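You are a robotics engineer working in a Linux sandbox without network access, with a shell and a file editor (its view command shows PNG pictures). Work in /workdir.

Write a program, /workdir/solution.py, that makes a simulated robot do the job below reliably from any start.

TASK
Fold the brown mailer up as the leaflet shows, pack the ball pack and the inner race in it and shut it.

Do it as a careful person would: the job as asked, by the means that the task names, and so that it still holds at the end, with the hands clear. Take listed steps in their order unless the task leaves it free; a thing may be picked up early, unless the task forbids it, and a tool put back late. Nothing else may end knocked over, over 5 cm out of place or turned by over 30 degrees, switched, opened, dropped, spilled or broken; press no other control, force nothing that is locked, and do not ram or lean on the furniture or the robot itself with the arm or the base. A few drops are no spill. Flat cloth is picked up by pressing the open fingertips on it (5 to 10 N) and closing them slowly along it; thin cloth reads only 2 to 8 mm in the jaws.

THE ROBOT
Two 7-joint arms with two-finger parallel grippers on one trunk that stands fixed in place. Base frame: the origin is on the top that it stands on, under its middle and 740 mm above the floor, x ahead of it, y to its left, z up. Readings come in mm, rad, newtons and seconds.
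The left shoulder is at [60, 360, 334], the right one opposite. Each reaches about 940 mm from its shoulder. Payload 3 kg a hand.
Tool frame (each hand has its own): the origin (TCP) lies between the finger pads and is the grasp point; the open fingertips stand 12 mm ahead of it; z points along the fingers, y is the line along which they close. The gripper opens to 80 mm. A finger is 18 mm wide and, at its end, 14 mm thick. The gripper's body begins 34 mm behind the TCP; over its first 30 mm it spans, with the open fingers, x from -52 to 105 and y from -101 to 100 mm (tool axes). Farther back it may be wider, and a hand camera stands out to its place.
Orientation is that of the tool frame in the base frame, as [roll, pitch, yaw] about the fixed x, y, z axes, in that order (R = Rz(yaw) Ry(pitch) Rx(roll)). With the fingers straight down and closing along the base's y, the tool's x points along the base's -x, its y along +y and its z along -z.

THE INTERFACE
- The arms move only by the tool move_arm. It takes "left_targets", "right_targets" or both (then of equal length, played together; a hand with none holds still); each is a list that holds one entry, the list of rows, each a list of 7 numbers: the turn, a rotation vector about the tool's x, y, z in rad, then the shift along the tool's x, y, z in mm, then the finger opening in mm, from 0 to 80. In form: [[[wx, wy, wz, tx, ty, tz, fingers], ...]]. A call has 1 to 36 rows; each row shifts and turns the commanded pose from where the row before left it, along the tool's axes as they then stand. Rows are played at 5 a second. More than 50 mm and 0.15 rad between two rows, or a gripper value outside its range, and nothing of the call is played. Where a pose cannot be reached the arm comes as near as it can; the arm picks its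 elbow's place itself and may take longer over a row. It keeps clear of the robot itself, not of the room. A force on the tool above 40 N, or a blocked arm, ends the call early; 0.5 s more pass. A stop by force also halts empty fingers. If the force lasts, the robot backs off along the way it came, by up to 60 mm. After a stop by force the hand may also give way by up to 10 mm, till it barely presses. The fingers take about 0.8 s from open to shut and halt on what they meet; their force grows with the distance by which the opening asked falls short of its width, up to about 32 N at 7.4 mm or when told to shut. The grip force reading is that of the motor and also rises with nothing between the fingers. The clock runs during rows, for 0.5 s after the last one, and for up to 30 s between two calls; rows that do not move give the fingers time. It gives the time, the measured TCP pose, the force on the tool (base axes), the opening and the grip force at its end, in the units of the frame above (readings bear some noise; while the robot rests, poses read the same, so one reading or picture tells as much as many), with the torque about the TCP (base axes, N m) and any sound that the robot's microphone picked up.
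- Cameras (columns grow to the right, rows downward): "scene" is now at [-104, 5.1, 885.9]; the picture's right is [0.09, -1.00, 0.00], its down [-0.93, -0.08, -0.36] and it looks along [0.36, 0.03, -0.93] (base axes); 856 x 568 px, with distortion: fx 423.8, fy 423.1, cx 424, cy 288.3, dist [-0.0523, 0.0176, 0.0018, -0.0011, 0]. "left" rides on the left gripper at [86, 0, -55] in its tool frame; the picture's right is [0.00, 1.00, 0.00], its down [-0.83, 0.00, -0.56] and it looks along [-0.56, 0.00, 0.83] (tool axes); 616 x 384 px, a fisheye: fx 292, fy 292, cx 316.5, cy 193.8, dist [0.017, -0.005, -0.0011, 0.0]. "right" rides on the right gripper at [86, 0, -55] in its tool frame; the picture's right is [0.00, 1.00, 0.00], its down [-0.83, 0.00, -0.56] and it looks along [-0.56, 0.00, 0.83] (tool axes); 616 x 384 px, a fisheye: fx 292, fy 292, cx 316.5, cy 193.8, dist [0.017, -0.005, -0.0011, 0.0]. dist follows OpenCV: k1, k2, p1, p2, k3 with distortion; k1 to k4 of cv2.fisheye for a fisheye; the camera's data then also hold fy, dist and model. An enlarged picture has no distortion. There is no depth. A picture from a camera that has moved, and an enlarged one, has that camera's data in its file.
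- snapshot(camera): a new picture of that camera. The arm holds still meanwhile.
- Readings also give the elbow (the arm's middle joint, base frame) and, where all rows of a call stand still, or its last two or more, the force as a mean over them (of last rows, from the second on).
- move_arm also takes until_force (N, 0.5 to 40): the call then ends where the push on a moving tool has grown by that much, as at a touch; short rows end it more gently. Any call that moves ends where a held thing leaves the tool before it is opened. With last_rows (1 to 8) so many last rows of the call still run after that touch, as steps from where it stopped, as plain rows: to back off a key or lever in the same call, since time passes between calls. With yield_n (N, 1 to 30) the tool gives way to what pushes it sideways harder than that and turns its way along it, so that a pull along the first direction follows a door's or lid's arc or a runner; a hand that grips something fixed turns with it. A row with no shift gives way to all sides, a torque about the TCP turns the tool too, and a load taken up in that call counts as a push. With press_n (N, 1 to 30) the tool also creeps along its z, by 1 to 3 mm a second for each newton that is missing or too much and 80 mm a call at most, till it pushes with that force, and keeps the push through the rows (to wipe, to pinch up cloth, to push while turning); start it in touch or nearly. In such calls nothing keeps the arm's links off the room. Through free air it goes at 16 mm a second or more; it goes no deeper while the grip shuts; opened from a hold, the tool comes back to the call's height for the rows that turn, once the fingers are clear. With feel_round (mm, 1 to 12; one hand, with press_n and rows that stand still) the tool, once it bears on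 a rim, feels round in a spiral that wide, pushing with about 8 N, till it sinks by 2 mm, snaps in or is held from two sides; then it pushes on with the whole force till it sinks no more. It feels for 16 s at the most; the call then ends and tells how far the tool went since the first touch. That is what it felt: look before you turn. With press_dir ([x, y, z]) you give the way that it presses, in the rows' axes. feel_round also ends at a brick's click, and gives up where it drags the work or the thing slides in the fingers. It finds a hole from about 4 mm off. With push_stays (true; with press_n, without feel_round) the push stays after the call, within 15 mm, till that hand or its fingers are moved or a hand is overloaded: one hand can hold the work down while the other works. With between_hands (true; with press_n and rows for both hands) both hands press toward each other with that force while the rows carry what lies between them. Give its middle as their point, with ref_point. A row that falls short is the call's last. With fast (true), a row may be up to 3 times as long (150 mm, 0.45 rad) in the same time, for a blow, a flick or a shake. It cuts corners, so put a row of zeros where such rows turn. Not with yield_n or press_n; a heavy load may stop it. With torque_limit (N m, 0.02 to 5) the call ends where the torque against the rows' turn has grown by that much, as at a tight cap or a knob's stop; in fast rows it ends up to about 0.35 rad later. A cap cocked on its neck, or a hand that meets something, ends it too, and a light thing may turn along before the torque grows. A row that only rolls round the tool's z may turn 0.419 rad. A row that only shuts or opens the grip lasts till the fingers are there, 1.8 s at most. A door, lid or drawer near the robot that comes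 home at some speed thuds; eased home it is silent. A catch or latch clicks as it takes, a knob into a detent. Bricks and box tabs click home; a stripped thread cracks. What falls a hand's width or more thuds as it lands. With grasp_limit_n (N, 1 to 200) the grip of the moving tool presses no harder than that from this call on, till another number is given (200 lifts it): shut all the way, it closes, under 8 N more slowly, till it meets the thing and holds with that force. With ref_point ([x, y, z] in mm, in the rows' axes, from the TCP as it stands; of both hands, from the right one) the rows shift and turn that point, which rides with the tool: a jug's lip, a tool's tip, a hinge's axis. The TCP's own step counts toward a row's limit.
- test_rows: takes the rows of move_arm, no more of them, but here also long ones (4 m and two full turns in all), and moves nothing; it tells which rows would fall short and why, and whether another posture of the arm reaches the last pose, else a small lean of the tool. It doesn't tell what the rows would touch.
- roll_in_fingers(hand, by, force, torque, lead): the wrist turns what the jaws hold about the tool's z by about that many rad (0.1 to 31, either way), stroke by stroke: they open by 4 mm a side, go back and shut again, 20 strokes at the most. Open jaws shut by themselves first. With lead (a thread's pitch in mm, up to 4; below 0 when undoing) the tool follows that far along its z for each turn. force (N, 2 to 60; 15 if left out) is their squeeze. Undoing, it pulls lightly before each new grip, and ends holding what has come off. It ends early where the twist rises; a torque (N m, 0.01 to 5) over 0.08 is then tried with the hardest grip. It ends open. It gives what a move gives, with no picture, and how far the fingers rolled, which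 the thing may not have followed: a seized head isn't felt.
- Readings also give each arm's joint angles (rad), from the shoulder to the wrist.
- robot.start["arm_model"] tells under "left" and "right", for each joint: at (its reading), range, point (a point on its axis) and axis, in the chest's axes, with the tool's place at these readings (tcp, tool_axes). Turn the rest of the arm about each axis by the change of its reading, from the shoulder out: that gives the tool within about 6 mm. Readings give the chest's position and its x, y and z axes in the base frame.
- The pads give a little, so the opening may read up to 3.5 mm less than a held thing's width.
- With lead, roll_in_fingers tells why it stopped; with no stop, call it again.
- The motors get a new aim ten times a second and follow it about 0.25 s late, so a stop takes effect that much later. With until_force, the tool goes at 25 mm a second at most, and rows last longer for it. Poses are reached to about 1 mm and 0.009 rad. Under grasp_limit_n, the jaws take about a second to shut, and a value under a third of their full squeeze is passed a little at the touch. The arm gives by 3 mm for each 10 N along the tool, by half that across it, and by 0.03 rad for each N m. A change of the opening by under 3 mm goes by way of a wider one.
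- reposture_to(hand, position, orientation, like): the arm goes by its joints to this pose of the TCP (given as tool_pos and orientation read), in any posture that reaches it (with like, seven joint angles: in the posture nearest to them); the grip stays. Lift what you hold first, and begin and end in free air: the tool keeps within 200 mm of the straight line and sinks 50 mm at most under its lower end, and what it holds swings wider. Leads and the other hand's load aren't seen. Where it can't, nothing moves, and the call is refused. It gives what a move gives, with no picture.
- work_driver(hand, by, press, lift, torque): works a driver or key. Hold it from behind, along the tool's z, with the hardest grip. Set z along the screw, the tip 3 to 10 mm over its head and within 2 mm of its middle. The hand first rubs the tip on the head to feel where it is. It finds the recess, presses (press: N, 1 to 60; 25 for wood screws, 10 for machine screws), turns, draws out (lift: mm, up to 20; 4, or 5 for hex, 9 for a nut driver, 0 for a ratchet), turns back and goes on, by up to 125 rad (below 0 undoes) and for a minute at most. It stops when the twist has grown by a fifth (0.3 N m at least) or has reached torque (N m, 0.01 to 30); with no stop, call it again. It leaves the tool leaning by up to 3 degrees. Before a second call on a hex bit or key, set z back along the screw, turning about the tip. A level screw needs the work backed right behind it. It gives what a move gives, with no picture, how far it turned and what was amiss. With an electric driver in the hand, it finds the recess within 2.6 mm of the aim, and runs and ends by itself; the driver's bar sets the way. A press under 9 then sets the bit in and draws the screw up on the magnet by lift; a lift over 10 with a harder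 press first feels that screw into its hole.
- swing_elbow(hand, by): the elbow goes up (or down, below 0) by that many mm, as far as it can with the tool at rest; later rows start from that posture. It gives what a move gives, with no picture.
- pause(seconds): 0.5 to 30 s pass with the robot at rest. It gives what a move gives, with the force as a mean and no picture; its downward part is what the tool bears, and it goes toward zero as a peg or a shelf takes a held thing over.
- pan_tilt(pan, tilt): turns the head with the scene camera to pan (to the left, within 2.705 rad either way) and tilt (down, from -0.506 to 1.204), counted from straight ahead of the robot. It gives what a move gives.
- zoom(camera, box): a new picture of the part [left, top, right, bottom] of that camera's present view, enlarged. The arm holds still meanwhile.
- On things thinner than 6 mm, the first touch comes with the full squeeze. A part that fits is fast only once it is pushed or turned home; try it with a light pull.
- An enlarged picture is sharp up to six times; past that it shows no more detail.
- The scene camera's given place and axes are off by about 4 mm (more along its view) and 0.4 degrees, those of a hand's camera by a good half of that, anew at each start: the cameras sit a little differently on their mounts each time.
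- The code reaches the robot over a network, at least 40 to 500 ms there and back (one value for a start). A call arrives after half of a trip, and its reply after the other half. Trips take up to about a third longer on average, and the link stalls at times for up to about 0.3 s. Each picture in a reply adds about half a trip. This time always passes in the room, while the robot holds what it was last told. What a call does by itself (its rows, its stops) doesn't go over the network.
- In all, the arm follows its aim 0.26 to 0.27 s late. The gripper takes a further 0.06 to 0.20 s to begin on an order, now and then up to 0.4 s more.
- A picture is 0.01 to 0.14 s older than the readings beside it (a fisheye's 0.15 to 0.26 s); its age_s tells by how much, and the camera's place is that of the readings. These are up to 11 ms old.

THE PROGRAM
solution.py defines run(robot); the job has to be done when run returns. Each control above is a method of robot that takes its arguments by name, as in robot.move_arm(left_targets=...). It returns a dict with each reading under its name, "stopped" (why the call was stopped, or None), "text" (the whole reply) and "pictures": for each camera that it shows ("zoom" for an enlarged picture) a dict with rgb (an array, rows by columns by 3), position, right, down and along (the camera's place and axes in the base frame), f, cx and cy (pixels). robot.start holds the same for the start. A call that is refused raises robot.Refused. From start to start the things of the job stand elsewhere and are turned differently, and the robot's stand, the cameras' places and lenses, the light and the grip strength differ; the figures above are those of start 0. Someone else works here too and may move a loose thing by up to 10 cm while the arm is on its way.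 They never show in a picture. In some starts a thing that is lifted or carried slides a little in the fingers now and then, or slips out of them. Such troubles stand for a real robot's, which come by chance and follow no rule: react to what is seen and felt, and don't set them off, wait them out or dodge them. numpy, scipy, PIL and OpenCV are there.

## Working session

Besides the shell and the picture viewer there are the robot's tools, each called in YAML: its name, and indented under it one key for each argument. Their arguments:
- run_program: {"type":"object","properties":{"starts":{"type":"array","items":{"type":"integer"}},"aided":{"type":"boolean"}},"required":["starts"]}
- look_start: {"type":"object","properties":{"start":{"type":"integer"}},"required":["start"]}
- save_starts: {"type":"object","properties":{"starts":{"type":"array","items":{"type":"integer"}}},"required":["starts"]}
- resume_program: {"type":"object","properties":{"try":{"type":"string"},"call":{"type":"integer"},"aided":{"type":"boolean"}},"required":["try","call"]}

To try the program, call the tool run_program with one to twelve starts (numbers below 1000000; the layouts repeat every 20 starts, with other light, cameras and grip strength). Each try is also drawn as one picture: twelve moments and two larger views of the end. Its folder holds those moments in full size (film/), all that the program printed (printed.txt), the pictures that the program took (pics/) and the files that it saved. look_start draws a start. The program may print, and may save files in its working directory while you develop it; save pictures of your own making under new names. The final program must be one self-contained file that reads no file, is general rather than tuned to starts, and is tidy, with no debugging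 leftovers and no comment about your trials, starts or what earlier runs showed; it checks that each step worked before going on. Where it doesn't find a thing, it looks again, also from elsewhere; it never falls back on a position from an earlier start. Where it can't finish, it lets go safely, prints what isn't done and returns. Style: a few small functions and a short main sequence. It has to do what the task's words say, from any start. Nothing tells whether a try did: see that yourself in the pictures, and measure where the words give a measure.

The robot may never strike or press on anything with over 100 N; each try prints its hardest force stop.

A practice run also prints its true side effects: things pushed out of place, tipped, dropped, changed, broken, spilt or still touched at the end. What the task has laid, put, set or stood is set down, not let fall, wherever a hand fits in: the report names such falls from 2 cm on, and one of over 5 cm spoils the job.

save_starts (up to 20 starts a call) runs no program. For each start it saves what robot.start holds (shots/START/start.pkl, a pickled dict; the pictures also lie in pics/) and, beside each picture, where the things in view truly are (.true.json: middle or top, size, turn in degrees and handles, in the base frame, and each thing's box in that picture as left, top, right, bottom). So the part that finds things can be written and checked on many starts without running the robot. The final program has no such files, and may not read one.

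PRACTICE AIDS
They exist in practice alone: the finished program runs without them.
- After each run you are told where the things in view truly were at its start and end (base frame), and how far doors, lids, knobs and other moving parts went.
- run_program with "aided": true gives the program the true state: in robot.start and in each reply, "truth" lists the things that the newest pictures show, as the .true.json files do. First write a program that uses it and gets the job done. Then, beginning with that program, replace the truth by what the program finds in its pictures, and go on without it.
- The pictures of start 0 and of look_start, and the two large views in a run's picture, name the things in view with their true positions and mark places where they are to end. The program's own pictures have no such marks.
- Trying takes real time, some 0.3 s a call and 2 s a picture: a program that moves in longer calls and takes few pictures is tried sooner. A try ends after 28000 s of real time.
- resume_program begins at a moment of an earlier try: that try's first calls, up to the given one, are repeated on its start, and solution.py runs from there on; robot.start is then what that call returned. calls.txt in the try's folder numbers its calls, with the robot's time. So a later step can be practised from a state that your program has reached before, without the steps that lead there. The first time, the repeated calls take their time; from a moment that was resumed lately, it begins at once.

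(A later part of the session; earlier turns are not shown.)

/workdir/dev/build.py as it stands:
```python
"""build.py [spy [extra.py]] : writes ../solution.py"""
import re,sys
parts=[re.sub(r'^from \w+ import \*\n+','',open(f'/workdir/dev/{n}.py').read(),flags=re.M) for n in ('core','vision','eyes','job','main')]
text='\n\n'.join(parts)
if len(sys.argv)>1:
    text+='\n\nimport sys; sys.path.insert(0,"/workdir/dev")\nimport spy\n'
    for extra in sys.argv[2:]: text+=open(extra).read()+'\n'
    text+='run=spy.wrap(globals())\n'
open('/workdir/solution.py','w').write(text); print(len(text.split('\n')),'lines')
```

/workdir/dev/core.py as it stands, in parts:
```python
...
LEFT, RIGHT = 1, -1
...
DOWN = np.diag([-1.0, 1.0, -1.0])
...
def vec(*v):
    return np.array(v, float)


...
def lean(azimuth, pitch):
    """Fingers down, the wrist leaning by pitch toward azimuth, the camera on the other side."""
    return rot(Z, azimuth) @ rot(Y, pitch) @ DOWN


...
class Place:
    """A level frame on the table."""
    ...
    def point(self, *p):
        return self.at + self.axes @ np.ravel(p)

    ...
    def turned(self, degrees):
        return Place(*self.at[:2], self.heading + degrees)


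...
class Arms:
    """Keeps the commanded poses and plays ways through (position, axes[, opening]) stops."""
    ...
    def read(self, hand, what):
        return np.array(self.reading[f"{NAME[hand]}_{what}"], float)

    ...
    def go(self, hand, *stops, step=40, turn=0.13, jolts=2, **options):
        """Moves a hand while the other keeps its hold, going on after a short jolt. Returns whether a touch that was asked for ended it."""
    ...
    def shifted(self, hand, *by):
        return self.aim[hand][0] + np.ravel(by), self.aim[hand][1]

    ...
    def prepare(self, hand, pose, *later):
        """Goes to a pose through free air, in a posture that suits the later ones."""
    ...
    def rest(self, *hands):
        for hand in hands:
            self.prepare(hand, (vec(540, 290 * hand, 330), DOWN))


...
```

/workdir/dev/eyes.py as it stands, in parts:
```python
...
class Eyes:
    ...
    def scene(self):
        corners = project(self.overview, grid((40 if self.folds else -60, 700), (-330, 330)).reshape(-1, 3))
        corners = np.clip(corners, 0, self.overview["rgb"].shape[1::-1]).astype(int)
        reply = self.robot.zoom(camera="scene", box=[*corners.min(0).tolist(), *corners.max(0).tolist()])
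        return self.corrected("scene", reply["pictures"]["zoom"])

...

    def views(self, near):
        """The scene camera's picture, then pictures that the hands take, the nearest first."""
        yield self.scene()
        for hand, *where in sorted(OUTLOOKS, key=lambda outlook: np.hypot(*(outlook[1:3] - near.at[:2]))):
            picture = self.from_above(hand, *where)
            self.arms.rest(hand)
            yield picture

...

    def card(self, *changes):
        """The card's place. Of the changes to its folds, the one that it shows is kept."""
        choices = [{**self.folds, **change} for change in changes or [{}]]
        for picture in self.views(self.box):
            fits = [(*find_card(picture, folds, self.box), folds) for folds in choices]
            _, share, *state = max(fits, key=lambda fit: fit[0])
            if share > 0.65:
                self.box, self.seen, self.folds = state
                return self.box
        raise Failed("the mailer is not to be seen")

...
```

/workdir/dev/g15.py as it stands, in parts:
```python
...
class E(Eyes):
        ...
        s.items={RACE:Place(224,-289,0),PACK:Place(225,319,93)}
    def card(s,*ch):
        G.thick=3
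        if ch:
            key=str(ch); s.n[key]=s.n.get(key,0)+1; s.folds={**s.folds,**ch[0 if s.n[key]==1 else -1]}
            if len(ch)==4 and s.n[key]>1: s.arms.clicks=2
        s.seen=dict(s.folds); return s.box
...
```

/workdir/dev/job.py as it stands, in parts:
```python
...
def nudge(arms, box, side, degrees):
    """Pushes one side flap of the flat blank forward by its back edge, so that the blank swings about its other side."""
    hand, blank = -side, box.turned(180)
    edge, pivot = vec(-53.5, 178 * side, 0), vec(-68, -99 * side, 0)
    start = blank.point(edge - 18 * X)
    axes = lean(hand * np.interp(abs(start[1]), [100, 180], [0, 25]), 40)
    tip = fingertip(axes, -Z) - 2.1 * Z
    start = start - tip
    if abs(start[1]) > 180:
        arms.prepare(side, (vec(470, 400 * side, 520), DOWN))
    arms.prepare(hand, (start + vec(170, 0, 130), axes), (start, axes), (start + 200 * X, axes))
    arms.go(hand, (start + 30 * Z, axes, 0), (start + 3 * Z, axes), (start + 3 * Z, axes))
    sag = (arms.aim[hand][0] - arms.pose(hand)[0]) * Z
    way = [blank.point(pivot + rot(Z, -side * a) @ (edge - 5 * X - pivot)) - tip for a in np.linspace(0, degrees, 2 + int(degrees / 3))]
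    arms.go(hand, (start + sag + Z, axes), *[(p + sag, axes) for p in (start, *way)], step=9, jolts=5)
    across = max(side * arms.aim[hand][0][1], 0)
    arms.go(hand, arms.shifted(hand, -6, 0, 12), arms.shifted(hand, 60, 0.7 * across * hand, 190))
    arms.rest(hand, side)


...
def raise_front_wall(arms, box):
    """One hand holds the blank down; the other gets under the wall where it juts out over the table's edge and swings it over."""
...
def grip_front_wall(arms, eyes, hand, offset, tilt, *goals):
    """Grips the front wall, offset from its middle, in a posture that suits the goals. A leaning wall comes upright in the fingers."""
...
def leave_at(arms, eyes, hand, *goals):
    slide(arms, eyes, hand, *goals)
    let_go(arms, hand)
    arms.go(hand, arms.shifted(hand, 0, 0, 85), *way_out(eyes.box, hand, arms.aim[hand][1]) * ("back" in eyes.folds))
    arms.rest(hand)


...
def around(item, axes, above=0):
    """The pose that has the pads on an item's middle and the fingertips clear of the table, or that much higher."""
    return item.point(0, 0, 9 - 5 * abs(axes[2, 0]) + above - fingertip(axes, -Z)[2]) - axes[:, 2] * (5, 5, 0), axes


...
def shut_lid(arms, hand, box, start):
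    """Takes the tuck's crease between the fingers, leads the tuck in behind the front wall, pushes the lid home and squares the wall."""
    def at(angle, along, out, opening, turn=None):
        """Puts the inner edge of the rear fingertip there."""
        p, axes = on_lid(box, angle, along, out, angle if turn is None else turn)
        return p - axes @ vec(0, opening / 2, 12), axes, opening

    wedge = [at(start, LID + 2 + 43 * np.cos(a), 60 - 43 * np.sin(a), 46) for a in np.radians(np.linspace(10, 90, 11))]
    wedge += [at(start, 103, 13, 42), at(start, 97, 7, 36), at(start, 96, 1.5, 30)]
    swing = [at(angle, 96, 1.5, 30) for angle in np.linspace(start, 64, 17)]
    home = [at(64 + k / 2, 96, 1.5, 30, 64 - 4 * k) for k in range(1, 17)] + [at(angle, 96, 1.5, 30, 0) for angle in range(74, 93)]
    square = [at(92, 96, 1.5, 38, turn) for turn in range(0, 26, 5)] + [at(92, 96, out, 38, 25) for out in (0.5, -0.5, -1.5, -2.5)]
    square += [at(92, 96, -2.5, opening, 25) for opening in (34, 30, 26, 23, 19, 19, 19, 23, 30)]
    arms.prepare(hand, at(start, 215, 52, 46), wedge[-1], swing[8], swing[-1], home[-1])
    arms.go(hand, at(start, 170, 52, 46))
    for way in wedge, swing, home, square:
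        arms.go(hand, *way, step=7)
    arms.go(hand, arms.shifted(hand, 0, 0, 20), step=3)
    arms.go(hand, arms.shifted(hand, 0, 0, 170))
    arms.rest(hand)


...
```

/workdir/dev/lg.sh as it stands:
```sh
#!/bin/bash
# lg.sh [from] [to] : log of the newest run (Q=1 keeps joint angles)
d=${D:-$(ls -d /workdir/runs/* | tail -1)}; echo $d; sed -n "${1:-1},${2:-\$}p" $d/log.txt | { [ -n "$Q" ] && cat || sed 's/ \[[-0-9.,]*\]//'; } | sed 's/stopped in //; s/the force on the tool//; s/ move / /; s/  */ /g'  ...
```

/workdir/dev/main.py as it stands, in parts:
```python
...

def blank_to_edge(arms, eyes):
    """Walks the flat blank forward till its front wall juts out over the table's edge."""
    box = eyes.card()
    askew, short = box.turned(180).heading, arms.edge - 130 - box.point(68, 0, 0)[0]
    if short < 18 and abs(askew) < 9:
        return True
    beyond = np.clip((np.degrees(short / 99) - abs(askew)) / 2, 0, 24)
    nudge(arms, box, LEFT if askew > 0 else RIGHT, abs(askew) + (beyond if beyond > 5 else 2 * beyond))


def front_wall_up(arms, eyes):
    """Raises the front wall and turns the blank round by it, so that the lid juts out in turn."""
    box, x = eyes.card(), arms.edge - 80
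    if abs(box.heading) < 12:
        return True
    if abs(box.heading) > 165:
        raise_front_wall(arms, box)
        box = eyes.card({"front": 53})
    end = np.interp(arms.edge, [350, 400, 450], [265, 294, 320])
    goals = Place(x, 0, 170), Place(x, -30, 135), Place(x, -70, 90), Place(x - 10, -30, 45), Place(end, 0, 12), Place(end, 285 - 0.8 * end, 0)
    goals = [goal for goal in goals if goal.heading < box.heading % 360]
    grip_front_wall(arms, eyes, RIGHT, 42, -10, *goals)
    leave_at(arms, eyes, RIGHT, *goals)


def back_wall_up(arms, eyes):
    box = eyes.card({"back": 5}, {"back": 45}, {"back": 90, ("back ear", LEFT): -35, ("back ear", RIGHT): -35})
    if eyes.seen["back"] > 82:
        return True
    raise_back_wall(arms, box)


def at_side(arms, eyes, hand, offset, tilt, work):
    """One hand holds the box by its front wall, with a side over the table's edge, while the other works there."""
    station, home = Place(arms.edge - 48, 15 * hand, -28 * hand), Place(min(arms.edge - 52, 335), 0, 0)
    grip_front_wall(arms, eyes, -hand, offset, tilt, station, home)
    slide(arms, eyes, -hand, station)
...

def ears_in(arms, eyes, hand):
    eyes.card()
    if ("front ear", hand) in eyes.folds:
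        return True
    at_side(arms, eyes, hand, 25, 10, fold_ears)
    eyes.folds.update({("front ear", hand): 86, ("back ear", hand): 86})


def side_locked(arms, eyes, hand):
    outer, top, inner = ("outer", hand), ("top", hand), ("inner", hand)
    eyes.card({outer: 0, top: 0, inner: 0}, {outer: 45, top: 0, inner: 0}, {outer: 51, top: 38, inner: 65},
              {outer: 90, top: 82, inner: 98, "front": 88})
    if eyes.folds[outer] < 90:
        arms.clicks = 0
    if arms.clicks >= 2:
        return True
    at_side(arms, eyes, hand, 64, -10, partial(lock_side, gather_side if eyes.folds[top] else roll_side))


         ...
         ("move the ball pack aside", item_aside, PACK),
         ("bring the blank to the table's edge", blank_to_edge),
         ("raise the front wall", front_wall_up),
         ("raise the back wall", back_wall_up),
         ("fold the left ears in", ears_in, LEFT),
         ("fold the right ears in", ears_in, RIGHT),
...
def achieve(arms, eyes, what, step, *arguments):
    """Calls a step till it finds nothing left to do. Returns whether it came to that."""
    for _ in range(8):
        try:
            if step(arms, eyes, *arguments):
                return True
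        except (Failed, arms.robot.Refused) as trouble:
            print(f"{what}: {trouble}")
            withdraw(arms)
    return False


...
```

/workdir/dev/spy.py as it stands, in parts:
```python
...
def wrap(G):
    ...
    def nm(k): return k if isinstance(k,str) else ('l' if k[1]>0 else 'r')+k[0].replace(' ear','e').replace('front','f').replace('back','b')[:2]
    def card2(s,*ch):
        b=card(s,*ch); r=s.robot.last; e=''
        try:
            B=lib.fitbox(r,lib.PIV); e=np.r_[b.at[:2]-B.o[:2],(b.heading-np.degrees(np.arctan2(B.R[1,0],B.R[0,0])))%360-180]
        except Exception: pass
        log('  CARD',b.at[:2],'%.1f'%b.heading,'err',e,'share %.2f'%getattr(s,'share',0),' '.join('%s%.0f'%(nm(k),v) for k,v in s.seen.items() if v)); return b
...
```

run_program:
  starts: [24]
  aided: true

```text
start 24: the program ran to its end; ended at 34 s after 16 calls; force stops 0; side effects: none; picture: runs/053_start24/film.png
truly, at the start (base frame, mm): brown mailer middle [226.0, -12.0, 2.0], turned 105.0 degrees; ball pack middle [299.0, 316.0, 10.0], turned -109.0 degrees; brown mailer inside top [222.0, -13.0, 3.0], turned 105.0 degrees; inner race middle [210.0, -295.0, 10.0], turned 20.0 degrees; brown mailer left front ear middle [341.0, -100.0, 2.0], turned to -0.0 degrees (shut 90.0, open 0.0); brown mailer left inner wall middle [278.0, -202.0, 2.0], turned to 0.0 degrees (shut 90.0, open 0.0); brown mailer left wall top middle [268.0, -168.0, 2.0], turned to 0.0 degrees (shut 90.0, open 0.0); brown mailer left outer wall middle [259.0, -133.0, 2.0], turned to -0.0 degrees (shut 90.0, open 0.0); brown mailer right front ear middle [280.0, 122.0, 2.0], turned to -0.0 degrees (shut 90.0, open 0.0); brown mailer front wall middle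 [311.0, 12.0, 2.0], turned to 0.0 degrees (shut 90.0, open 0.0); brown mailer left back ear middle [172.0, -146.0, 2.0], turned to 0.0 degrees (shut 90.0, open 0.0); brown mailer right outer wall middle [193.0, 110.0, 2.0], turned to -0.0 degrees (shut 90.0, open 0.0); brown mailer right wall top middle [183.0, 144.0, 2.0], turned to 0.0 degrees (shut 90.0, open 0.0); brown mailer right inner wall middle [174.0, 178.0, 2.0], turned to 0.0 degrees (shut 90.0, open 0.0)
truly, at the end (base frame, mm): brown mailer middle [226.0, -12.0, 2.0], turned 105.0 degrees; ball pack middle [299.0, 316.0, 10.0], turned -109.0 degrees; brown mailer inside top [222.0, -13.0, 3.0], turned 105.0 degrees; inner race middle [210.0, -295.0, 10.0], turned 20.0 degrees; brown mailer right front ear middle [280.0, 122.0, 2.0], turned to -0.0 degrees (shut 90.0, open 0.0); brown mailer front wall middle [311.0, 12.0, 2.0], turned to 0.0 degrees (shut 90.0, open 0.0); brown mailer right outer wall middle [193.0, 110.0, 2.0], turned to -0.0 degrees (shut 90.0, open 0.0); brown mailer right wall top middle [183.0, 144.0, 2.0], turned to 0.0 degrees (shut 90.0, open 0.0); brown mailer right inner wall middle [174.0, 178.0, 2.0], turned to 0.0 degrees (shut 90.0, open 0.0); brown mailer left front ear middle [341.0, -100.0, 2.0], turned to -0.0 degrees (shut 90.0, open 0.0); brown mailer right back ear middle [111.0, 76.0, 2.0], turned to 0.0 degrees (shut 90.0, open 0.0); brown mailer back wall middle [140.0, -35.0, 2.0], turned to -0.0 degrees (shut 90.0, open 0.0); brown mailer left outer wall middle [259.0, -133.0, 2.0], turned to -0.0 degrees (shut 90.0, open 0.0); brown mailer left wall top middle [268.0, -168.0, 2.0], turned to 0.0 degrees (shut 90.0, open 0.0); brown mailer left back ear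 middle [172.0, -146.0, 2.0], turned to 0.0 degrees (shut 90.0, open 0.0); brown mailer left inner wall middle [278.0, -202.0, 2.0], turned to 0.0 degrees (shut 90.0, open 0.0)
truly, parts that move: brown mailer left front ear turns from 90 (shut) to 0 (open) degrees: -0 at the start, -0 to -0 on the way, -0 at the end; brown mailer left inner wall turns from 90 (shut) to 0 (open) degrees: 0 at the start, 0 to 0 on the way, 0 at the end; brown mailer left wall top turns from 90 (shut) to 0 (open) degrees: 0 at the start, 0 to 0 on the way, 0 at the end; brown mailer left outer wall turns from 90 (shut) to 0 (open) degrees: -0 at the start, -0 to -0 on the way, -0 at the end; brown mailer right front ear turns from 90 (shut) to 0 (open) degrees: -0 at the start, -0 to -0 on the way, -0 at the end; brown mailer front wall turns from 90 (shut) to 0 (open) degrees: 0 at the start, 0 to 0 on the way, 0 at the end; brown mailer left back ear turns from 90 (shut) to 0 (open) degrees: 0 at the start, 0 to 0 on the way, 0 at the end; brown mailer right outer wall turns from 90 (shut) to 0 (open) degrees: -0 at the start, -0 to -0 on the way, -0 at the end
   plan -1 [ 540. -290.  330.] [0.15, -0.18, -0.0, 2.28, -0.0, 1.04, 0.15] 45 from [0.16, -0.17, 0.09, 2.44, 0.02, 0.87, 0.24]
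   plan 1 [540. 290. 330.] [0.15, -0.18, -0.0, 2.28, -0.0, 1.04, 0.15] 45 from [0.03, -0.25, 0.36, 2.36, 0.1, 1.02, 0.32]
   plan -1 [323. 136. 320.] [0.21, 0.23, 0.96, 1.89, -0.28, 1.29, -0.34] 11 from [0.11, -0.18, 0.03, 2.28, 0.0, 1.04, 0.14]
REFUSED [265.7  78.8   0. ] 0 it found no way there; nothing moved
   plan -1 [ 540. -290.  330.] [0.14, -0.18, 0.0, 2.28, 0.0, 1.04, 0.14] 45 from [0.11, -0.18, 0.03, 2.28, 0.0, 1.04, 0.14]
   plan 1 [540. 290. 330.] [0.14, -0.18, 0.0, 2.28, 0.0, 1.04, 0.14] 45 from [0.14, -0.18, 0.01, 2.28, 0.0, 1.04, 0.14]
   plan 1 [470. 400. 520.] [-0.82, -0.54, 0.53, 2.03, 0.26, 1.59, -0.35] 34 from [0.14, -0.18, 0.01, 2.28, 0.0, 1.04, 0.14]
   plan -1 [323. 136. 320.] [0.21, 0.23, 0.96, 1.89, -0.28, 1.29, -0.34] 11 from [0.11, -0.18, 0.03, 2.28, 0.0, 1.04, 0.14]
OK [265.7  78.8   0. ] 1
   plan -1 [ 540. -290.  330.] [0.15, -0.18, -0.0, 2.28, -0.0, 1.04, 0.15] 45 from [0.24, 0.22, 0.93, 1.89, -0.26, 1.28, -0.35]
   plan 1 [540. 290. 330.] [-0.44, -0.22, 0.56, 2.28, 0.13, 1.05, 0.04] 45 from [-0.78, -0.53, 0.5, 2.04, 0.25, 1.58, -0.34]
   plan -1 [355. 111. 320.] [0.42, 0.15, 0.65, 1.92, -0.19, 1.26, -0.46] 28 from [0.13, -0.18, 0.01, 2.28, 0.0, 1.04, 0.14]
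REFUSED [297.  53.   0.] 0 it found no way there; nothing moved
   plan -1 [ 540. -290.  330.] [0.14, -0.18, 0.0, 2.28, 0.0, 1.04, 0.14] 45 from [0.13, -0.18, 0.01, 2.28, 0.0, 1.04, 0.14]
   plan 1 [540. 290. 330.] [0.14, -0.18, 0.0, 2.28, 0.0, 1.04, 0.14] 45 from [-0.44, -0.21, 0.56, 2.28, 0.13, 1.05, 0.05]
   plan -1 [338. 123. 320.] [0.32, 0.18, 0.8, 1.91, -0.22, 1.27, -0.4] 17 from [0.13, -0.18, 0.01, 2.28, 0.0, 1.04, 0.14]
OK [280.  65.   0.] 0
   plan -1 [ 540. -290.  330.] [0.15, -0.18, -0.0, 2.28, -0.0, 1.04, 0.15] 45 from [0.35, 0.17, 0.77, 1.91, -0.21, 1.27, -0.4]
   plan 1 [540. 290. 330.] [0.14, -0.18, 0.0, 2.28, 0.0, 1.04, 0.14] 45 from [0.12, -0.18, 0.02, 2.28, 0.0, 1.04, 0.14]
   plan -1 [323.  88. 320.] [1.05, 0.01, 0.02, 2.06, -0.09, 1.22, -0.49] -3 from [0.14, -0.18, 0.01, 2.28, 0.0, 1.04, 0.15]
OK [265.  30.   0.] 0
```

```bash
cd /workdir/dev; D=../runs/052_start33 ./lg.sh | sed -n '/== fold the left ears/,/== fold the right ears/p' | cut -c1-220;  D=../runs/052_start33 ./lg.sh | sed -n '/== lock the left/,/== lock the right/p' | cut -c1-220
```

```text
== fold the left ears in
92 0 zoom scene:499 look019 | lbe-36 rbe-36 B96 @298,53,2 y272 t0
 CARD [297. 53.6] 1.8 err [-0.7 0.6 -0.4] share 0.00 front45 back97 lbe-35 rbe-35
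93 237 repo grip_front_w:644 r p[354.7,112.0,320.0] F[0,0,1] g72.3 | lbe-36 B96 F51 rbe-36 @298,53,2 y272 t0
94 240 grip_front_w:645 r p[220.1,26.8,34.2] F[-1,-1,0] g56.4 | F51 B96 rbe-36 @298,53,2 y272 t0
95 242 grip_front_w:646 r p[220.8,27.9,38.4] F[1,1,12] g2.7 G30 | F90 B93 rbe-36 lbe-36 @277,53,2 y272 t0
96 243 grip_front_w:648 r p[220.2,26.8,38.7] F[0,1,1]T0.20 g2.6 G30 | F90 B92 rbe-36 lbe-36 @276,52,2 y272 t0
97 246 slide:656 r p[289.8,19.1,38.5] F[0,0,1]T0.23 g2.3 G30 | F89 B91 rbe-36 lbe-36 @351,13,2 y242 t0
98 249 repo fold_ears:714 l p[390.4,238.3,149.8] F[0,0,1] g0.0 | F90 B91 rbe-36 @351,13,2 y242 t0
99 251 fold_flap:706 l p[321.3,189.5,42.1] F[1,0,1] g0.0 r p[289.6,19.4,38.5] F[1,1,2]T0.30 g2.3 G23 G30 | F90 B91 rbe-36 @350,13,2 y242 t0
100 254 fold_flap:707 l p[382.2,120.8,43.0] F[0,0,0] g0.0 r p[288.3,19.1,38.7] F[-1,-1,4]T0.22 g2.4 G24 G31 | lfe85 F90 lbe-36 B90 @350,13,2 y242 t0
101 257 fold_flap:708 l p[343.2,116.6,43.1] F[1,0,0] g65.9 r p[289.0,19.2,38.5] F[-1,-1,4]T0.23 g2.7 G30 | F90 lfe117 B90 lbe-36 @350,13,2 y242 t0
102 260 fold_flap:709 l p[342.8,116.0,43.1] F[2,0,0] g11.0 r p[288.9,19.5,38.5] F[0,1,2]T0.25 g2.9 G30 | lfe158 F90 B90 lbe-36 @350,14,2 y243 t0
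103 263 fold_flap:710 l p[396.7,217.9,42.6] F[0,0,0] g0.0 r p[289.2,19.3,38.4] F[-1,0,3]T0.40 g2.9 G22 G30 | F90 lfe84 B90 rbe-36 lbe-36 @351,14,2 y242 t0
104 265 fold_flap:706 l p[509.6,88.1,41.6] F[0,2,0] g0.0 r p[289.1,19.3,38.4] F[0,2,5]T0.37 g2.8 G22 G30 | F90 lbe-36 B90 lfe84 @350,14,2 y242 t0
105 269 fold_flap:707 l p[421.0,100.4,42.7] F[1,0,1] g0.0 r p[288.3,18.9,38.3] F[-2,0,2]T0.20 g3.0 G23 G30 | lbe84 F90 lfe83 B92 rbe-36 @349,13,2 y242 t0
106 271 fold_flap:708 l p[437.2,65.4,43.4] F[1,0,0] g66.0 r p[288.8,18.9,38.3] F[-1,0,0] g2.7 G30 | lbe116 F90 lfe83 B90 @350,13,2 y242 t0
107 275 fold_flap:709 l p[437.3,65.2,44.0] F[0,1,0] g13.4 r p[289.0,19.1,38.3] F[1,0,1]T0.31 g2.9 G2 G30 | F90 lbe152 lfe83 B93 rbe-36 @350,12,2 y242 t0
108 278 fold_flap:710 l p[491.2,167.1,42.6] F[0,0,0] g0.0 r p[288.9,19.2,38.3] F[0,0,3]T0.27 g2.7 G22 G30 | F90 lbe82 B90 lfe83 @350,13,2 y242 t0
109 279 fold_ears:717 l p[489.3,165.7,130.9] F[0,0,0] g0.0 r p[288.9,19.2,38.3] F[-1,1,3] g2.7 G22 G30 | F90 B90 lfe83 lbe82 rbe-36 @350,13,2 y242 t0
110 282 repo at_side:981 l p[539.9,290.1,329.7] F[0,1,0] g0.0 | F90 B90 lfe83 lbe82 rbe-36 @350,13,2 y242 t0
111 285 slide:656 r p[278.4,-24.8,38.4] F[1,1,1]T0.15 g2.7 G30 | F90 B90 lfe83 lbe82 rbe-36 @335,-2,2 y270 t0
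112 287 let_go:663 r p[278.2,-24.9,39.0] F[1,0,0] g69.9 | F55 lfe83 B89 lbe82 rbe-36 @343,-1,2 y271 t0
113 290 leave_at:669 r p[396.7,59.3,320.1] F[0,0,-1] g69.9 | lbe82 B89 lfe83 F55 rbe-36 @343,-1,2 y271 t0
114 292 repo leave_at:670 r p[540.1,-290.1,329.7] F[0,0,1] g69.9 | rbe-36 lbe82 @343,-1,2 y271 t0
115 0 zoom scene:499 look020 | rbe-36 lbe82 @343,-1,2 y271 t0
 CARD [342.5 -0.4] 0.9 err [-0.8 0.6 -0. ] share 0.00 front47 back89 lbe86 rbe-35 lfe86
== fold the right ears in
== lock the left side wall
140 0 zoom scene:499 look023 | rbe86 lbe82 @342,-3,2 y269 t0
 CARD [341.7 -2.8] -0.9 err [-0.7 0.5 0. ] share 0.00 front47 back89 lbe86 rbe86 lfe86 rfe86
141 363 repo grip_front_w:644 r p[402.3,58.4,320.0] F[0,1,0] g0.3 | lbe82 B88 lfe83 rbe86 F55 rfe83 @342,-3,2 y269 t0
142 366 grip_front_w:645 r p[259.4,-67.8,37.9] F[1,-1,0] g55.6 | rfe83 F55 rbe86 B88 lfe83 lbe82 @342,-3,2 y269 t0
143 368 grip_front_w:646 r p[261.3,-66.5,42.5] F[2,1,10]T0.23 g2.6 G30 | rfe83 F89 rbe86 B88 lfe83 lbe82 @320,-2,2 y269 t0
144 369 grip_front_w:648 r p[259.9,-66.6,42.7] F[-3,-2,13] g2.6 G30 | rfe83 F89 rbe86 B88 lfe83 lbe82 @318,-2,2 y269 t0
145 372 slide:656 r p[270.8,-16.4,42.5] F[-2,0,4]T0.21 g2.6 G30 | rfe83 F90 rbe86 B88 lfe83 lbe82 @352,16,2 y242 t0
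146 375 repo right_back_w:731 l p[557.8,157.0,150.0] F[0,0,-1] g70.6 | rfe83 F90 rbe86 B88 lfe83 lbe82 @352,16,2 y242 t0
147 377 right_back_w:732 l p[467.5,50.1,39.3] F[0,0,1] g0.0 r p[270.9,-16.5,42.4] F[0,0,1] g2.6 G23 G30 | rfe83 lbe82 F90 B89 rbe86 lfe83 @352,16,2 y242 t0
148 381 right_back_w:733 l p[467.9,49.4,40.2] F[0,0,1] g0.0 r p[270.9,-16.6,42.3] F[-3,-2,10] g2.6 G23 G30 | rfe83 lbe82 F90 B92 rbe86 lfe83 @352,16,2 y242 t0
149 384 right_back_w:734 l p[556.5,157.3,148.5] F[0,-1,-1] g0.0 r p[270.9,-16.6,42.3] F[0,2,1]T0.18 g2.6 G24 G30 | rfe83 F90 rbe86 B91 lfe83 lbe82 @352,16,2 y242 t0
150 388 repo roll_side:750 l p[479.1,268.2,112.2] F[1,0,-1] g0.0 | rfe83 F90 rbe86 B91 lfe83 @352,16,2 y242 t0
151 390 roll_side:751 l p[453.4,224.0,-9.7] F[3,4,0] g0.0 r p[271.0,-16.9,42.3] F[-2,-2,2] g2.6 G24 G30 | rfe83 F90 rbe86 B90 lfe83 @352,15,2 y242 t0
152 396 roll_side:752 l p[412.7,145.5,123.1] F[0,0,1] g79.9 r p[271.6,-16.3,42.3] F[0,0,1]T0.22 g2.8 G30 | rfe83 li5 F90 lt5 rbe86 lo89 lfe90 lbe89 B87 @353,15,2 y242 t0
153 399 roll_side:753 l p[389.0,102.5,77.7] F[1,1,1] g79.9 r p[271.1,-16.1,42.3] F[-2,-2,6]T0.20 g2.8 G30 | lt84 rfe83 li11 lo90 lfe90 lbe90 F90 rbe86 B87 @352,15,2 y242 t0
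154 402 seat_side:769 l p[382.3,90.1,41.4] F[-1,0,1] g36.5 r p[271.4,-15.4,41.9] F[0,1,3] g2.4 G30 | li50 lo89 lfe89 lt98 rfe83 lbe89 F90 rbe86 B87 @352,16,2 y242 t0
155 404 seat_side:770 l p[386.2,94.8,41.8] F[-5,-3,10]T0.81 g18.9 r p[271.7,-15.3,41.9] F[0,0,5]T0.40 g2.5 G24 G30 | li85 lo90 lfe90 lt81 rfe83 lbe90 F90 rbe86 B87 @353,16,2 y242 t0
156 405 seat_side:771 l p[385.8,93.8,42.2] F[2,4,10]T0.61 g18.6 r p[271.4,-16.1,42.0] F[1,-1,3]T0.20 g2.5 G23 G30 | li86 lo90 lfe90 lt80 rfe83 lbe90 F90 rbe86 B87 @353,15,2 y242 t0
157 409 seat_side:772 l p[388.3,96.9,35.4] F[3,4,15] g9.3 r p[271.0,-16.8,42.1] F[0,-1,0]T0.39 g2.5 G13 G30 heard: click, click | li100 lo90 lfe90 lt80 rfe83 lbe90 F90 rbe86 B87 @352,14,2 y242 t0
158 410 seat_side:773 l p[388.2,96.9,34.7] F[3,3,15]T0.24 g9.5 r p[270.8,-16.7,42.0] F[-1,-4,4]T0.21 g2.7 G30 G30 | li100 lo90 lfe90 lt80 rfe83 lbe90 F90 rbe86 B87 @352,14,2 y242 t0
159 413 seat_side:774 l p[388.4,96.6,34.8] F[-1,0,1] g24.1 r p[271.2,-15.9,41.9] F[0,-1,5]T0.26 g2.6 G30 | li98 lo90 lfe90 lt81 rfe83 lbe90 F90 rbe86 B87 @352,15,2 y242 t0
160 415 seat_side:775 l p[443.1,200.9,223.0] F[0,0,-1] g40.3 r p[271.2,-15.9,41.8] F[0,0,0] g2.7 G30 | rfe83 F90 rbe86 B87 lfe90 li98 @352,16,2 y242 t0
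161 417 repo at_side:981 l p[539.7,290.3,330.6] F[0,0,0] g40.3 | rfe83 F90 rbe86 B87 lfe90 li98 lt81 @352,16,2 y242 t0
162 420 slide:656 r p[278.1,-65.0,41.9] F[0,0,1]T0.17 g2.7 G30 | rfe83 F90 rbe86 B87 lfe90 li98 lt81 @335,1,2 y270 t0
163 422 let_go:663 r p[278.1,-66.0,43.2] F[1,0,0] g70.3 | rfe83 F90 rbe86 B87 lfe90 li98 lt81 @335,1,2 y270 t0
164 426 leave_at:669 r p[396.9,61.6,321.9] F[0,1,1] g70.3 | lt81 lbe90 li98 B87 lo90 lfe90 F90 rbe86 @335,1,2 y270 t0
165 428 repo leave_at:670 r p[539.6,-290.6,330.3] F[0,0,0] g70.3 | lt81 lbe90 rbe86 lo90 li98 @335,1,2 y270 t0
166 0 zoom scene:499 look024 | lt81 lbe90 rbe86 lo90 li98 @335,1,2 y270 t0
 CARD [334.7 1.5] -0.2 err [-0.3 0.5 -0.2] share 0.00 front85 back87 lbe86 rbe86 lfe86 rfe86 lou90 lto82 lin98
== lock the right side wall
```

```bash
cd /workdir/dev; D=../runs/052_start33 ./lg.sh | sed -n '/== pack the inner/,+14p' | sed 's/|.*@/| @/' | cut -c1-200;  D=../runs/052_start33 ./lg.sh | sed -n '/== turn the box/,$p' | sed 's/ [lr]\(fe\|be\|o\|t\|i\)[0-9]\+//g' | cut -c1-220
```

```text
== pack the inner race
194 0 zoom scene:499 look027 | @335,0,2 y270 t0
 CARD [334. 0.3] 0.0 err [-0.6 0.3 -0.3] share 0.00 front87 back91 lbe86 rbe86 lfe86 rfe86 lou90 lto82 lin98 rou90 rto82 rin98
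195 0 zoom scene:499 look028 | @335,0,2 y270 t0
 ITEM inner race [ 227. -327.] 0 err [-1. -1.] -150.0
196 516 repo carry:823 r p[229.7,-327.1,150.0] F[0,0,1] g40.3 | @335,0,2 y270 t0
197 518 carry:825 r p[230.4,-325.4,100.1] F[0,0,0] g80.0 | @335,0,2 y270 t0
199 0 snap from_hand:504 look029 | @335,0,2 y270 t0
 ITEM inner race [ 226.5 -326. ] 0 err [-1.5 0. ] -150.0
200 521 carry:825 r p[229.9,-323.8,44.9] F[0,0,-1] g80.0 | @335,0,2 y270 t0
202 0 snap from_hand:504 look030 | @335,0,2 y270 t0
 ITEM inner race [ 226.5 -326. ] 0 err [-1.5 0. ] -150.0
203 524 carry:829 r p[229.8,-323.8,44.9] F[0,-1,-1] g80.0 | @335,0,2 y270 t0
204 526 carry:830 r p[230.0,-324.9,20.0] F[0,0,0] g80.0 | @335,0,2 y270 t0
205 528 carry:832 r p[230.1,-324.9,19.8] F[0,0,1] g43.8 G30 | @335,0,2 y270 t0
== turn the box
353 0 zoom scene:499 look066 | lw94 rw95 @336,0,2 y270 t0
 CARD [335.1 0.7] 0.1 err [-0.6 0.4 -0.2] share 0.00 front88 back90 lou90 lto82 lin98 rou90 rto82 rin98 rwi97 lwi95
354 814 repo grip_front_w:644 r p[394.8,60.0,320.2] F[0,0,0] g70.1 | lw94 rw95 B89 F90 @336,0,2 y270 t0
355 817 grip_front_w:645 r p[278.6,-7.9,38.5] F[0,0,0] g56.1 | F90 B89 @336,0,2 y270 t0
356 819 grip_front_w:646 r p[278.4,-8.1,38.6] F[-1,0,0] g2.6 G31 | F90 B89 @335,0,2 y270 t0
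357 820 grip_front_w:648 r p[278.5,-8.1,38.5] F[-4,-1,8] g2.6 G30 | F90 B89 @335,0,2 y270 t0
358 827 slide:656 r p[351.3,-48.4,38.7] F[1,-1,4] g2.7 G30 | F90 B89 @320,0,2 y25 t0
359 829 let_go:663 r p[351.5,-49.3,39.4] F[0,0,0] g69.8 | F90 B89 @320,0,2 y25 t0
360 832 leave_at:669 r p[482.7,-38.8,319.6] F[0,-1,1] g69.8 | rw95 F90 lw94 B89 @320,0,2 y25 t0
361 838 repo leave_at:670 r p[540.4,-290.9,329.8] F[0,1,1] g69.8 | rw95 F90 @320,0,2 y25 t0
362 0 zoom scene:499 look067 | rw95 F90 @320,0,2 y25 t0
 CARD [318.8 0.2] 114.8 err [-1.5 0.5 0. ] share 0.00 front90 back89 lou90 lto82 lin98 rou90 rto82 rin98 rwi96 lwi93
== crease the tuck
363 0 zoom scene:499 look068 | rw95 F90 @320,0,2 y25 t0
 CARD [318.8 0.2] 114.8 err [-1.5 0.5 0. ] share 0.00 front90 back89 lou90 lto82 lin98 rou90 rto82 rin98 rwi96 lwi93
364 844 repo crease_tuck:877 r p[295.5,51.3,294.6] F[1,0,0] g69.8 | lw94 rw95 B89 @320,0,2 y25 t0
365 846 crease_tuck:878 r p[293.9,51.2,226.3] F[0,0,0] g49.6 | lw94 rw95 B89 @320,0,2 y25 t0
366 848 crease_tuck:879 r p[293.8,51.2,226.5] F[1,0,1] g2.7 G30 | lw94 rw95 B89 @320,0,2 y25 t0
367 853 crease_tuck:882 r p[314.8,8.8,178.5] F[0,0,0]T0.19 g2.7 G30 | T78 L10 lw94 rw95 F90 B89 @312,21,2 y25 t1
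368 855 crease_tuck:884 r p[308.5,21.7,211.3] F[1,1,0] g2.7 G30 | T36 L8 lw94 rw95 B90 F90 @312,18,2 y25 t0
369 857 crease_tuck:885 r p[308.5,21.8,211.3] F[0,0,-1] g39.7 | T37 lw94 rw95 B90 F90 @312,18,2 y25 t0
370 859 crease_tuck:886 r p[326.3,-16.0,254.5] F[0,0,-2] g39.7 | T37 lw94 rw95 F90 B90 @312,18,2 y25 t0
371 861 repo crease_tuck:887 r p[539.5,-289.9,330.1] F[-1,0,1] g39.7 | rw95 T37 F90 B90 @312,18,2 y25 t0
== shut the lid
372 0 zoom scene:499 look069 | rw95 T37 F90 B90 @312,18,2 y25 t0
 CARD [310.6 18.8] 115.3 err [-1.4 0.8 0. ] share 0.00 front90 back91 lou90 lto82 lin98 rou90 rto82 rin98 rwi97 lwi93 lid-0 tuck37
373 870 repo shut_lid:903 r p[274.9,95.5,293.3] F[0,0,1] g39.7 | T37 lw94 rw95 B90 @312,18,2 y25 t0
374 871 shut_lid:904 r p[273.4,96.0,249.1] F[0,0,-2] g46.0 | T37 lw94 rw95 B90 @312,18,2 y25 t0
375 875 shut_lid:906 r p[292.5,58.4,176.9] F[-2,-2,5] g30.4 | T118 L3 lw94 rw95 B90 F90 @312,18,2 y25 t0
376 882 shut_lid:906 r p[331.5,-23.6,101.4] F[0,1,1] g31.4 G2 | T115 L63 F90 rw95 lw94 B91 @311,21,2 y26 t0
377 890 shut_lid:906 r p[334.9,-31.1,76.9] F[0,0,2] g30.1 | F83 T88 L91 lw94 rw95 @311,21,2 y26 t0
378 895 shut_lid:906 r p[335.9,-31.7,68.1] F[-2,3,11]T0.20 g31.2 G3 | F84 T88 L91 lw94 rw95 @311,24,2 y26 t1
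379 897 shut_lid:907 r p[337.1,-34.9,84.6] F[0,0,0] g29.6 | F84 T88 L91 lw94 rw95 @311,24,2 y26 t0
380 899 shut_lid:908 r p[336.3,-35.3,255.6] F[0,0,0] g29.6 | L91 F84 T88 lw94 rw95 @311,24,2 y26 t0
381 902 repo shut_lid:909 r p[539.3,-288.7,329.8] F[-1,0,0] g29.6 | rw95 L91 F84 B91 T88 @311,24,2 y26 t0
382 0 zoom scene:499 look070 | rw95 L91 F84 B91 T88 @311,24,2 y26 t0
 CARD [310.5 23.7] 115.5 err [-0.3 0. -0.2] share 0.00 front86 back89 lou90 lto82 lin98 rou90 rto82 rin98 rwi93 lwi93 lid90 tuck88
 PRINT The mailer is folded, packed and shut.
```

```bash
cd /workdir/dev; D=../runs/051_start41 ./lg.sh 1 32 | cut -c1-170; head -20 ../runs/051_start41/printed.txt | cut -c1-200; grep -l MOVED ../runs/*/printed.txt
```

```text
../runs/051_start41
1 1 repo rest:8 l p[540.2,290.0,329.5] F[0,-1,0] g79.9 | @269,-26,2 y76 t0
2 3 repo rest:8 r p[539.8,-290.1,329.9] F[0,0,-1] g80.3 | @269,-26,2 y76 t0
3 0 snap | @269,-26,2 y76 t0
4 0 zoom 1.74 times; it has an f, cx and cy of its own | @269,-26,2 y76 t0
5 0 snap | @269,-26,2 y76 t0
6 0 zoom 1.74 times; it has an f, cx and cy of its own | @269,-26,2 y76 t0
7 5 repo r p[366.7,0.4,269.3] F[0,0,0] g80.3 | @269,-26,2 y76 t0
8 0 snap | @269,-26,2 y76 t0
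9 9 repo r p[273.2,-0.0,269.2] F[1,0,0] g80.3 | @269,-26,2 y76 t0
10 0 snap | @269,-26,2 y76 t0
11 13 repo rest:8 r p[539.5,-290.0,329.5] F[0,0,0] g80.3 | @269,-26,2 y76 t0
12 14 repo l p[369.7,310.0,219.5] F[0,0,1] g79.9 | @269,-26,2 y76 t0
13 0 snap | @269,-26,2 y76 t0
14 16 repo rest:8 l p[539.8,290.4,330.2] F[0,0,-1] g79.9 | @269,-26,2 y76 t0
15 18 repo r p[370.0,-310.1,220.3] F[0,-1,0] g80.3 | @269,-26,2 y76 t0
16 0 snap | @269,-26,2 y76 t0
17 20 repo rest:8 r p[539.6,-289.7,329.9] F[0,-1,0] g80.3 | @269,-26,2 y76 t0
18 0 snap | @269,-26,2 y76 t0
19 23 repo carry:279 r p[340.8,-282.8,150.9] F[0,0,0] g80.3 | @269,-26,2 y76 t0
20 25 carry:280 r p[340.3,-283.2,110.2] F[0,0,0] g80.3 | @269,-26,2 y76 t0
21 0 snap carry:281 | @269,-26,2 y76 t0
22 26 carry:282 r p[339.8,-282.7,19.5] F[0,0,0] g80.3 | @269,-26,2 y76 t0
23 28 carry:283 r p[339.8,-282.7,19.5] F[0,1,0] g44.4 | @269,-26,2 y76 t0
24 30 carry:286 r p[345.5,-360.5,32.3] F[0,-1,-2] g44.4 | @269,-26,2 y76 t0
25 31 carry:287 r p[345.5,-361.0,20.6] F[0,0,-2] g44.4 | @269,-26,2 y76 t0
26 33 carry:288 r p[345.6,-361.0,21.0] F[-1,0,1] g51.6 | @269,-26,2 y76 t0
27 36 park:297 r p[405.6,-339.7,172.8] F[0,1,0] g80.0 | @269,-26,2 y76 t0
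28 38 repo rest:8 r p[540.0,-290.3,330.4] F[0,0,0] g80.0 | @269,-26,2 y76 t0
29 0 snap | @269,-26,2 y76 t0
30 42 repo carry:279 l p[266.0,396.4,149.4] F[1,0,-1] g79.9 | @269,-26,2 y76 t0
31 44 carry:280 l p[264.8,395.7,110.0] F[0,0,-1] g79.9 | @269,-26,2 y76 t0
32 0 snap carry:281 | @269,-26,2 y76 t0
layout 1
inner race [ 340. -283.    0.] [ 0. 12.]
ball pack [263. 397.   0.] [-20.  40.]
FAILED the ball pack is not in the fingers
inner race [ 346. -361.    0.] [-0. 12.]
RETRY the inner race is not in the fingers
inner race [ 329. -284.    0.] [ 1. 12.]
ball pack [266. 397.   0.] [-20.  40.]
RETRY the ball pack is not in the fingers
ball pack [269. 398.   0.] [-20.  40.]
ball pack [339. 360.   0.] [ 0. 12.]
FAILED stopped in row 3 (right hand): the held thing left the tool; the commanded pose is now the measured one
```

```bash
cd /workdir/dev; python - <<'EOF'
def sub(f,a,b):
    s=open(f).read(); assert s.count(a)==1,(f,a,s.count(a)); open(f,'w').write(s.replace(a,b))
sub('core.py','vec(540, 290 * hand, 330)','vec(540, 385 * hand, 490)')
sub('job.py','''    if abs(start[1]) > 180:
        arms.prepare(side, (vec(470, 400 * side, 520), DOWN))
''','')
sub('job.py','    arms.rest(hand, side)\n','    arms.rest(hand)\n')
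sub('job.py','9 - 5 * abs(axes[2, 0]) + above','9 - 2 * abs(axes[2, 0]) + above')
sub('job.py','(34, 30, 26, 23, 19, 19, 19, 23, 30)','(34, 30, 26, 22, 18, 14, 10, 10, 10, 10, 14, 18, 22, 26, 30)')
sub('eyes.py','''    def views(self, near):
        """The scene camera's picture, then pictures that the hands take, the nearest first."""
        yield self.scene()
''','''    def views(self, near, by_hand=False):
        """The scene camera's picture, then pictures that the hands take, the nearest first."""
        if not by_hand:
            yield self.scene()
''')
sub('eyes.py','def card(self, *changes):','def card(self, *changes, by_hand=False):')
sub('eyes.py','self.views(self.box):','self.views(self.box, by_hand):')
s=open('main.py').read()
a=s[s.index('def blank_to_edge'):s.index('def back_wall_up')]
b='''def front_wall_up(arms, eyes):
    """Walks the flat blank forward till its front wall juts out over the table's edge, and raises that."""
    box = eyes.card({}, {"front": 53})
    if eyes.seen.get("front", 0) > 35:
        return True
    askew, short = box.turned(180).heading, arms.edge - 130 - box.point(68, 0, 0)[0]
    beyond = np.clip((np.degrees(short / 99) - abs(askew)) / 2, 0, 24)
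    if short < 18 and abs(askew) < 9:
        raise_front_wall(arms, box)
    else:
        nudge(arms, box, LEFT if askew > 0 else RIGHT, abs(askew) + (beyond if beyond > 5 else 2 * beyond))


def blank_round(arms, eyes):
    """Turns the blank round by its front wall, so that the lid juts out in turn."""
    box, x = eyes.card(), arms.edge - 80
    if abs(box.heading) < 12:
        return True
    end = np.interp(arms.edge, [350, 400, 450], [265, 294, 320])
    goals = Place(x, 0, 170), Place(x, -30, 135), Place(x, -70, 90), Place(x - 10, -30, 45), Place(end, 0, 12), Place(end, 285 - 0.8 * end, 0)
    goals = [goal for goal in goals if goal.heading < box.heading % 360]
    grip_front_wall(arms, eyes, RIGHT, 42, -10, *goals)
    leave_at(arms, eyes, RIGHT, *goals)


'''
sub('main.py',a,b)
sub('main.py','''         ("bring the blank to the table's edge", blank_to_edge),
         ("raise the front wall", front_wall_up),
''','''         ("raise the front wall", front_wall_up),
         ("turn the blank round", blank_round),
''')
s=open('main.py').read()
a=s[s.index('def ears_in'):s.index('def side_locked')]
b='''def ears_in(arms, eyes, hand):
    front, back = ("front ear", hand), ("back ear", hand)
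    eyes.card(*[{front: a, back: b} for a in (0, 84) for b in (-35, 84)], by_hand=True)
    if eyes.folds[front] == eyes.folds[back]:
        return True
    eyes.card()
    at_side(arms, eyes, hand, 25, 10, fold_ears)


'''
sub('main.py',a,b)
EOF
grep -n "for _ in range(8)" main.py; sed -i 's/for _ in range(8):/for _ in range(10):/' main.py
sed -i 's/def card(s,\*ch):/def card(s,*ch,by_hand=False):/; s/if len(ch)==4 and s.n\[key\]>1/if len(ch)==4 and not by_hand and s.n[key]>1/' g15.py
sed -i 's/def card2(s,\*ch):/def card2(s,*ch,**k):/; s/b=card(s,\*ch);/b=card(s,*ch,**k);/' spy.py
(OMP_NUM_THREADS=1 python g15.py 400 > /tmp/a.txt 2>&1 &  OMP_NUM_THREADS=1 python g15.py 350 >/tmp/b.txt 2>&1; wait); cat /tmp/a.txt /tmp/b.txt
cat > x2.py <<'EOF'
def run(robot):
    arms=Arms(robot); arms.edge=400; arms.rest(LEFT,RIGHT)
    for hand,x,y in (RIGHT,105,215),(LEFT,105,-215),(RIGHT,200,230),(LEFT,200,-230):
        axes=lean(hand*25,40); start=vec(x,y,50)
        try:
            arms.prepare(hand,(start+vec(170,0,130),axes),(start,axes),(start+200*X,axes))
            arms.go(hand,(start,axes),(start+vec(150,-hand*15,0),axes))
            arms.go(hand,arms.shifted(hand,60,0.7*abs(y)*hand,160))
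            print('OK',hand,x,y)
        except (robot.Refused,Failed) as e: print('REFUSED',hand,x,y,e)
        arms.rest(hand)
EOF
python build.py spy x2.py
```

```text
140:    for _ in range(8):
inner race [ 224. -289.    0.] [23. 40.]
ball pack [225. 319.   0.] [ 1. 40.]
inner race [ 348. -345.    0.] [ 3. 12.]
ball pack [348. 345.   0.] [-3. 12.]
The mailer is folded, packed and shut.
{'l stops': (11, 'carry:269'), 'r stops': (7, 'hold_down:28')}
inner race [ 224. -289.    0.] [23. 40.]
ball pack [225. 319.   0.] [ 1. 40.]
inner race [ 313. -345.    0.] [ 3. 25.]
ball pack [313. 345.   0.] [-3. 25.]
The mailer is folded, packed and shut.
{'l stops': (5, 'carry:280'), 'r mast': (3, 'slide:100'), 'l cell': (13, 'raise_back:128'), 'r stops': (3, 'carry:280')}
1105 lines
```

run_program:
  starts: [17]
  aided: true

```text
start 17: the program ran to its end; ended at 56 s after 18 calls; force stops 0; side effects: none; picture: runs/054_start17/film.png
truly, at the start (base frame, mm): brown mailer middle [219.0, 48.0, 2.0], turned 101.0 degrees; ball pack middle [262.0, 327.0, 10.0], turned 59.0 degrees; brown mailer inside top [216.0, 47.0, 3.0], turned 101.0 degrees; inner race middle [288.0, -286.0, 10.0], turned 51.0 degrees; brown mailer left front ear middle [328.0, -48.0, 2.0], turned to -0.0 degrees (shut 90.0, open 0.0); brown mailer right front ear middle [283.0, 177.0, 2.0], turned to -0.0 degrees (shut 90.0, open 0.0); brown mailer left inner wall middle [257.0, -146.0, 2.0], turned to 0.0 degrees (shut 90.0, open 0.0); brown mailer front wall middle [307.0, 65.0, 2.0], turned to 0.0 degrees (shut 90.0, open 0.0); brown mailer left wall top middle [251.0, -111.0, 2.0], turned to 0.0 degrees (shut 90.0, open 0.0); brown mailer left outer wall middle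 [244.0, -76.0, 2.0], turned to -0.0 degrees (shut 90.0, open 0.0)
truly, at the end (base frame, mm): brown mailer middle [219.0, 48.0, 2.0], turned 101.0 degrees; ball pack middle [262.0, 327.0, 10.0], turned 59.0 degrees; brown mailer inside top [216.0, 47.0, 3.0], turned 101.0 degrees; inner race middle [288.0, -286.0, 10.0], turned 51.0 degrees
truly, parts that move: brown mailer left front ear turns from 90 (shut) to 0 (open) degrees: -0 at the start, -0 to -0 on the way, -0 at the end; brown mailer right front ear turns from 90 (shut) to 0 (open) degrees: -0 at the start, -0 to -0 on the way, -0 at the end; brown mailer left inner wall turns from 90 (shut) to 0 (open) degrees: 0 at the start, 0 to 0 on the way, 0 at the end; brown mailer front wall turns from 90 (shut) to 0 (open) degrees: 0 at the start, 0 to 0 on the way, 0 at the end; brown mailer left wall top turns from 90 (shut) to 0 (open) degrees: 0 at the start, 0 to 0 on the way, 0 at the end; brown mailer left outer wall turns from 90 (shut) to 0 (open) degrees: -0 at the start, -0 to -0 on the way, -0 at the end; brown mailer right wall top turns from 90 (shut) to 0 (open) degrees: 0 at the start, 0 to 0 on the way, 0 at the end; brown mailer right outer wall turns from 90 (shut) to 0 (open) degrees: -0 at the start, -0 to -0 on the way, -0 at the end
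OK -1 105 215
OK 1 105 -215
OK -1 200 230
OK 1 200 -230
```

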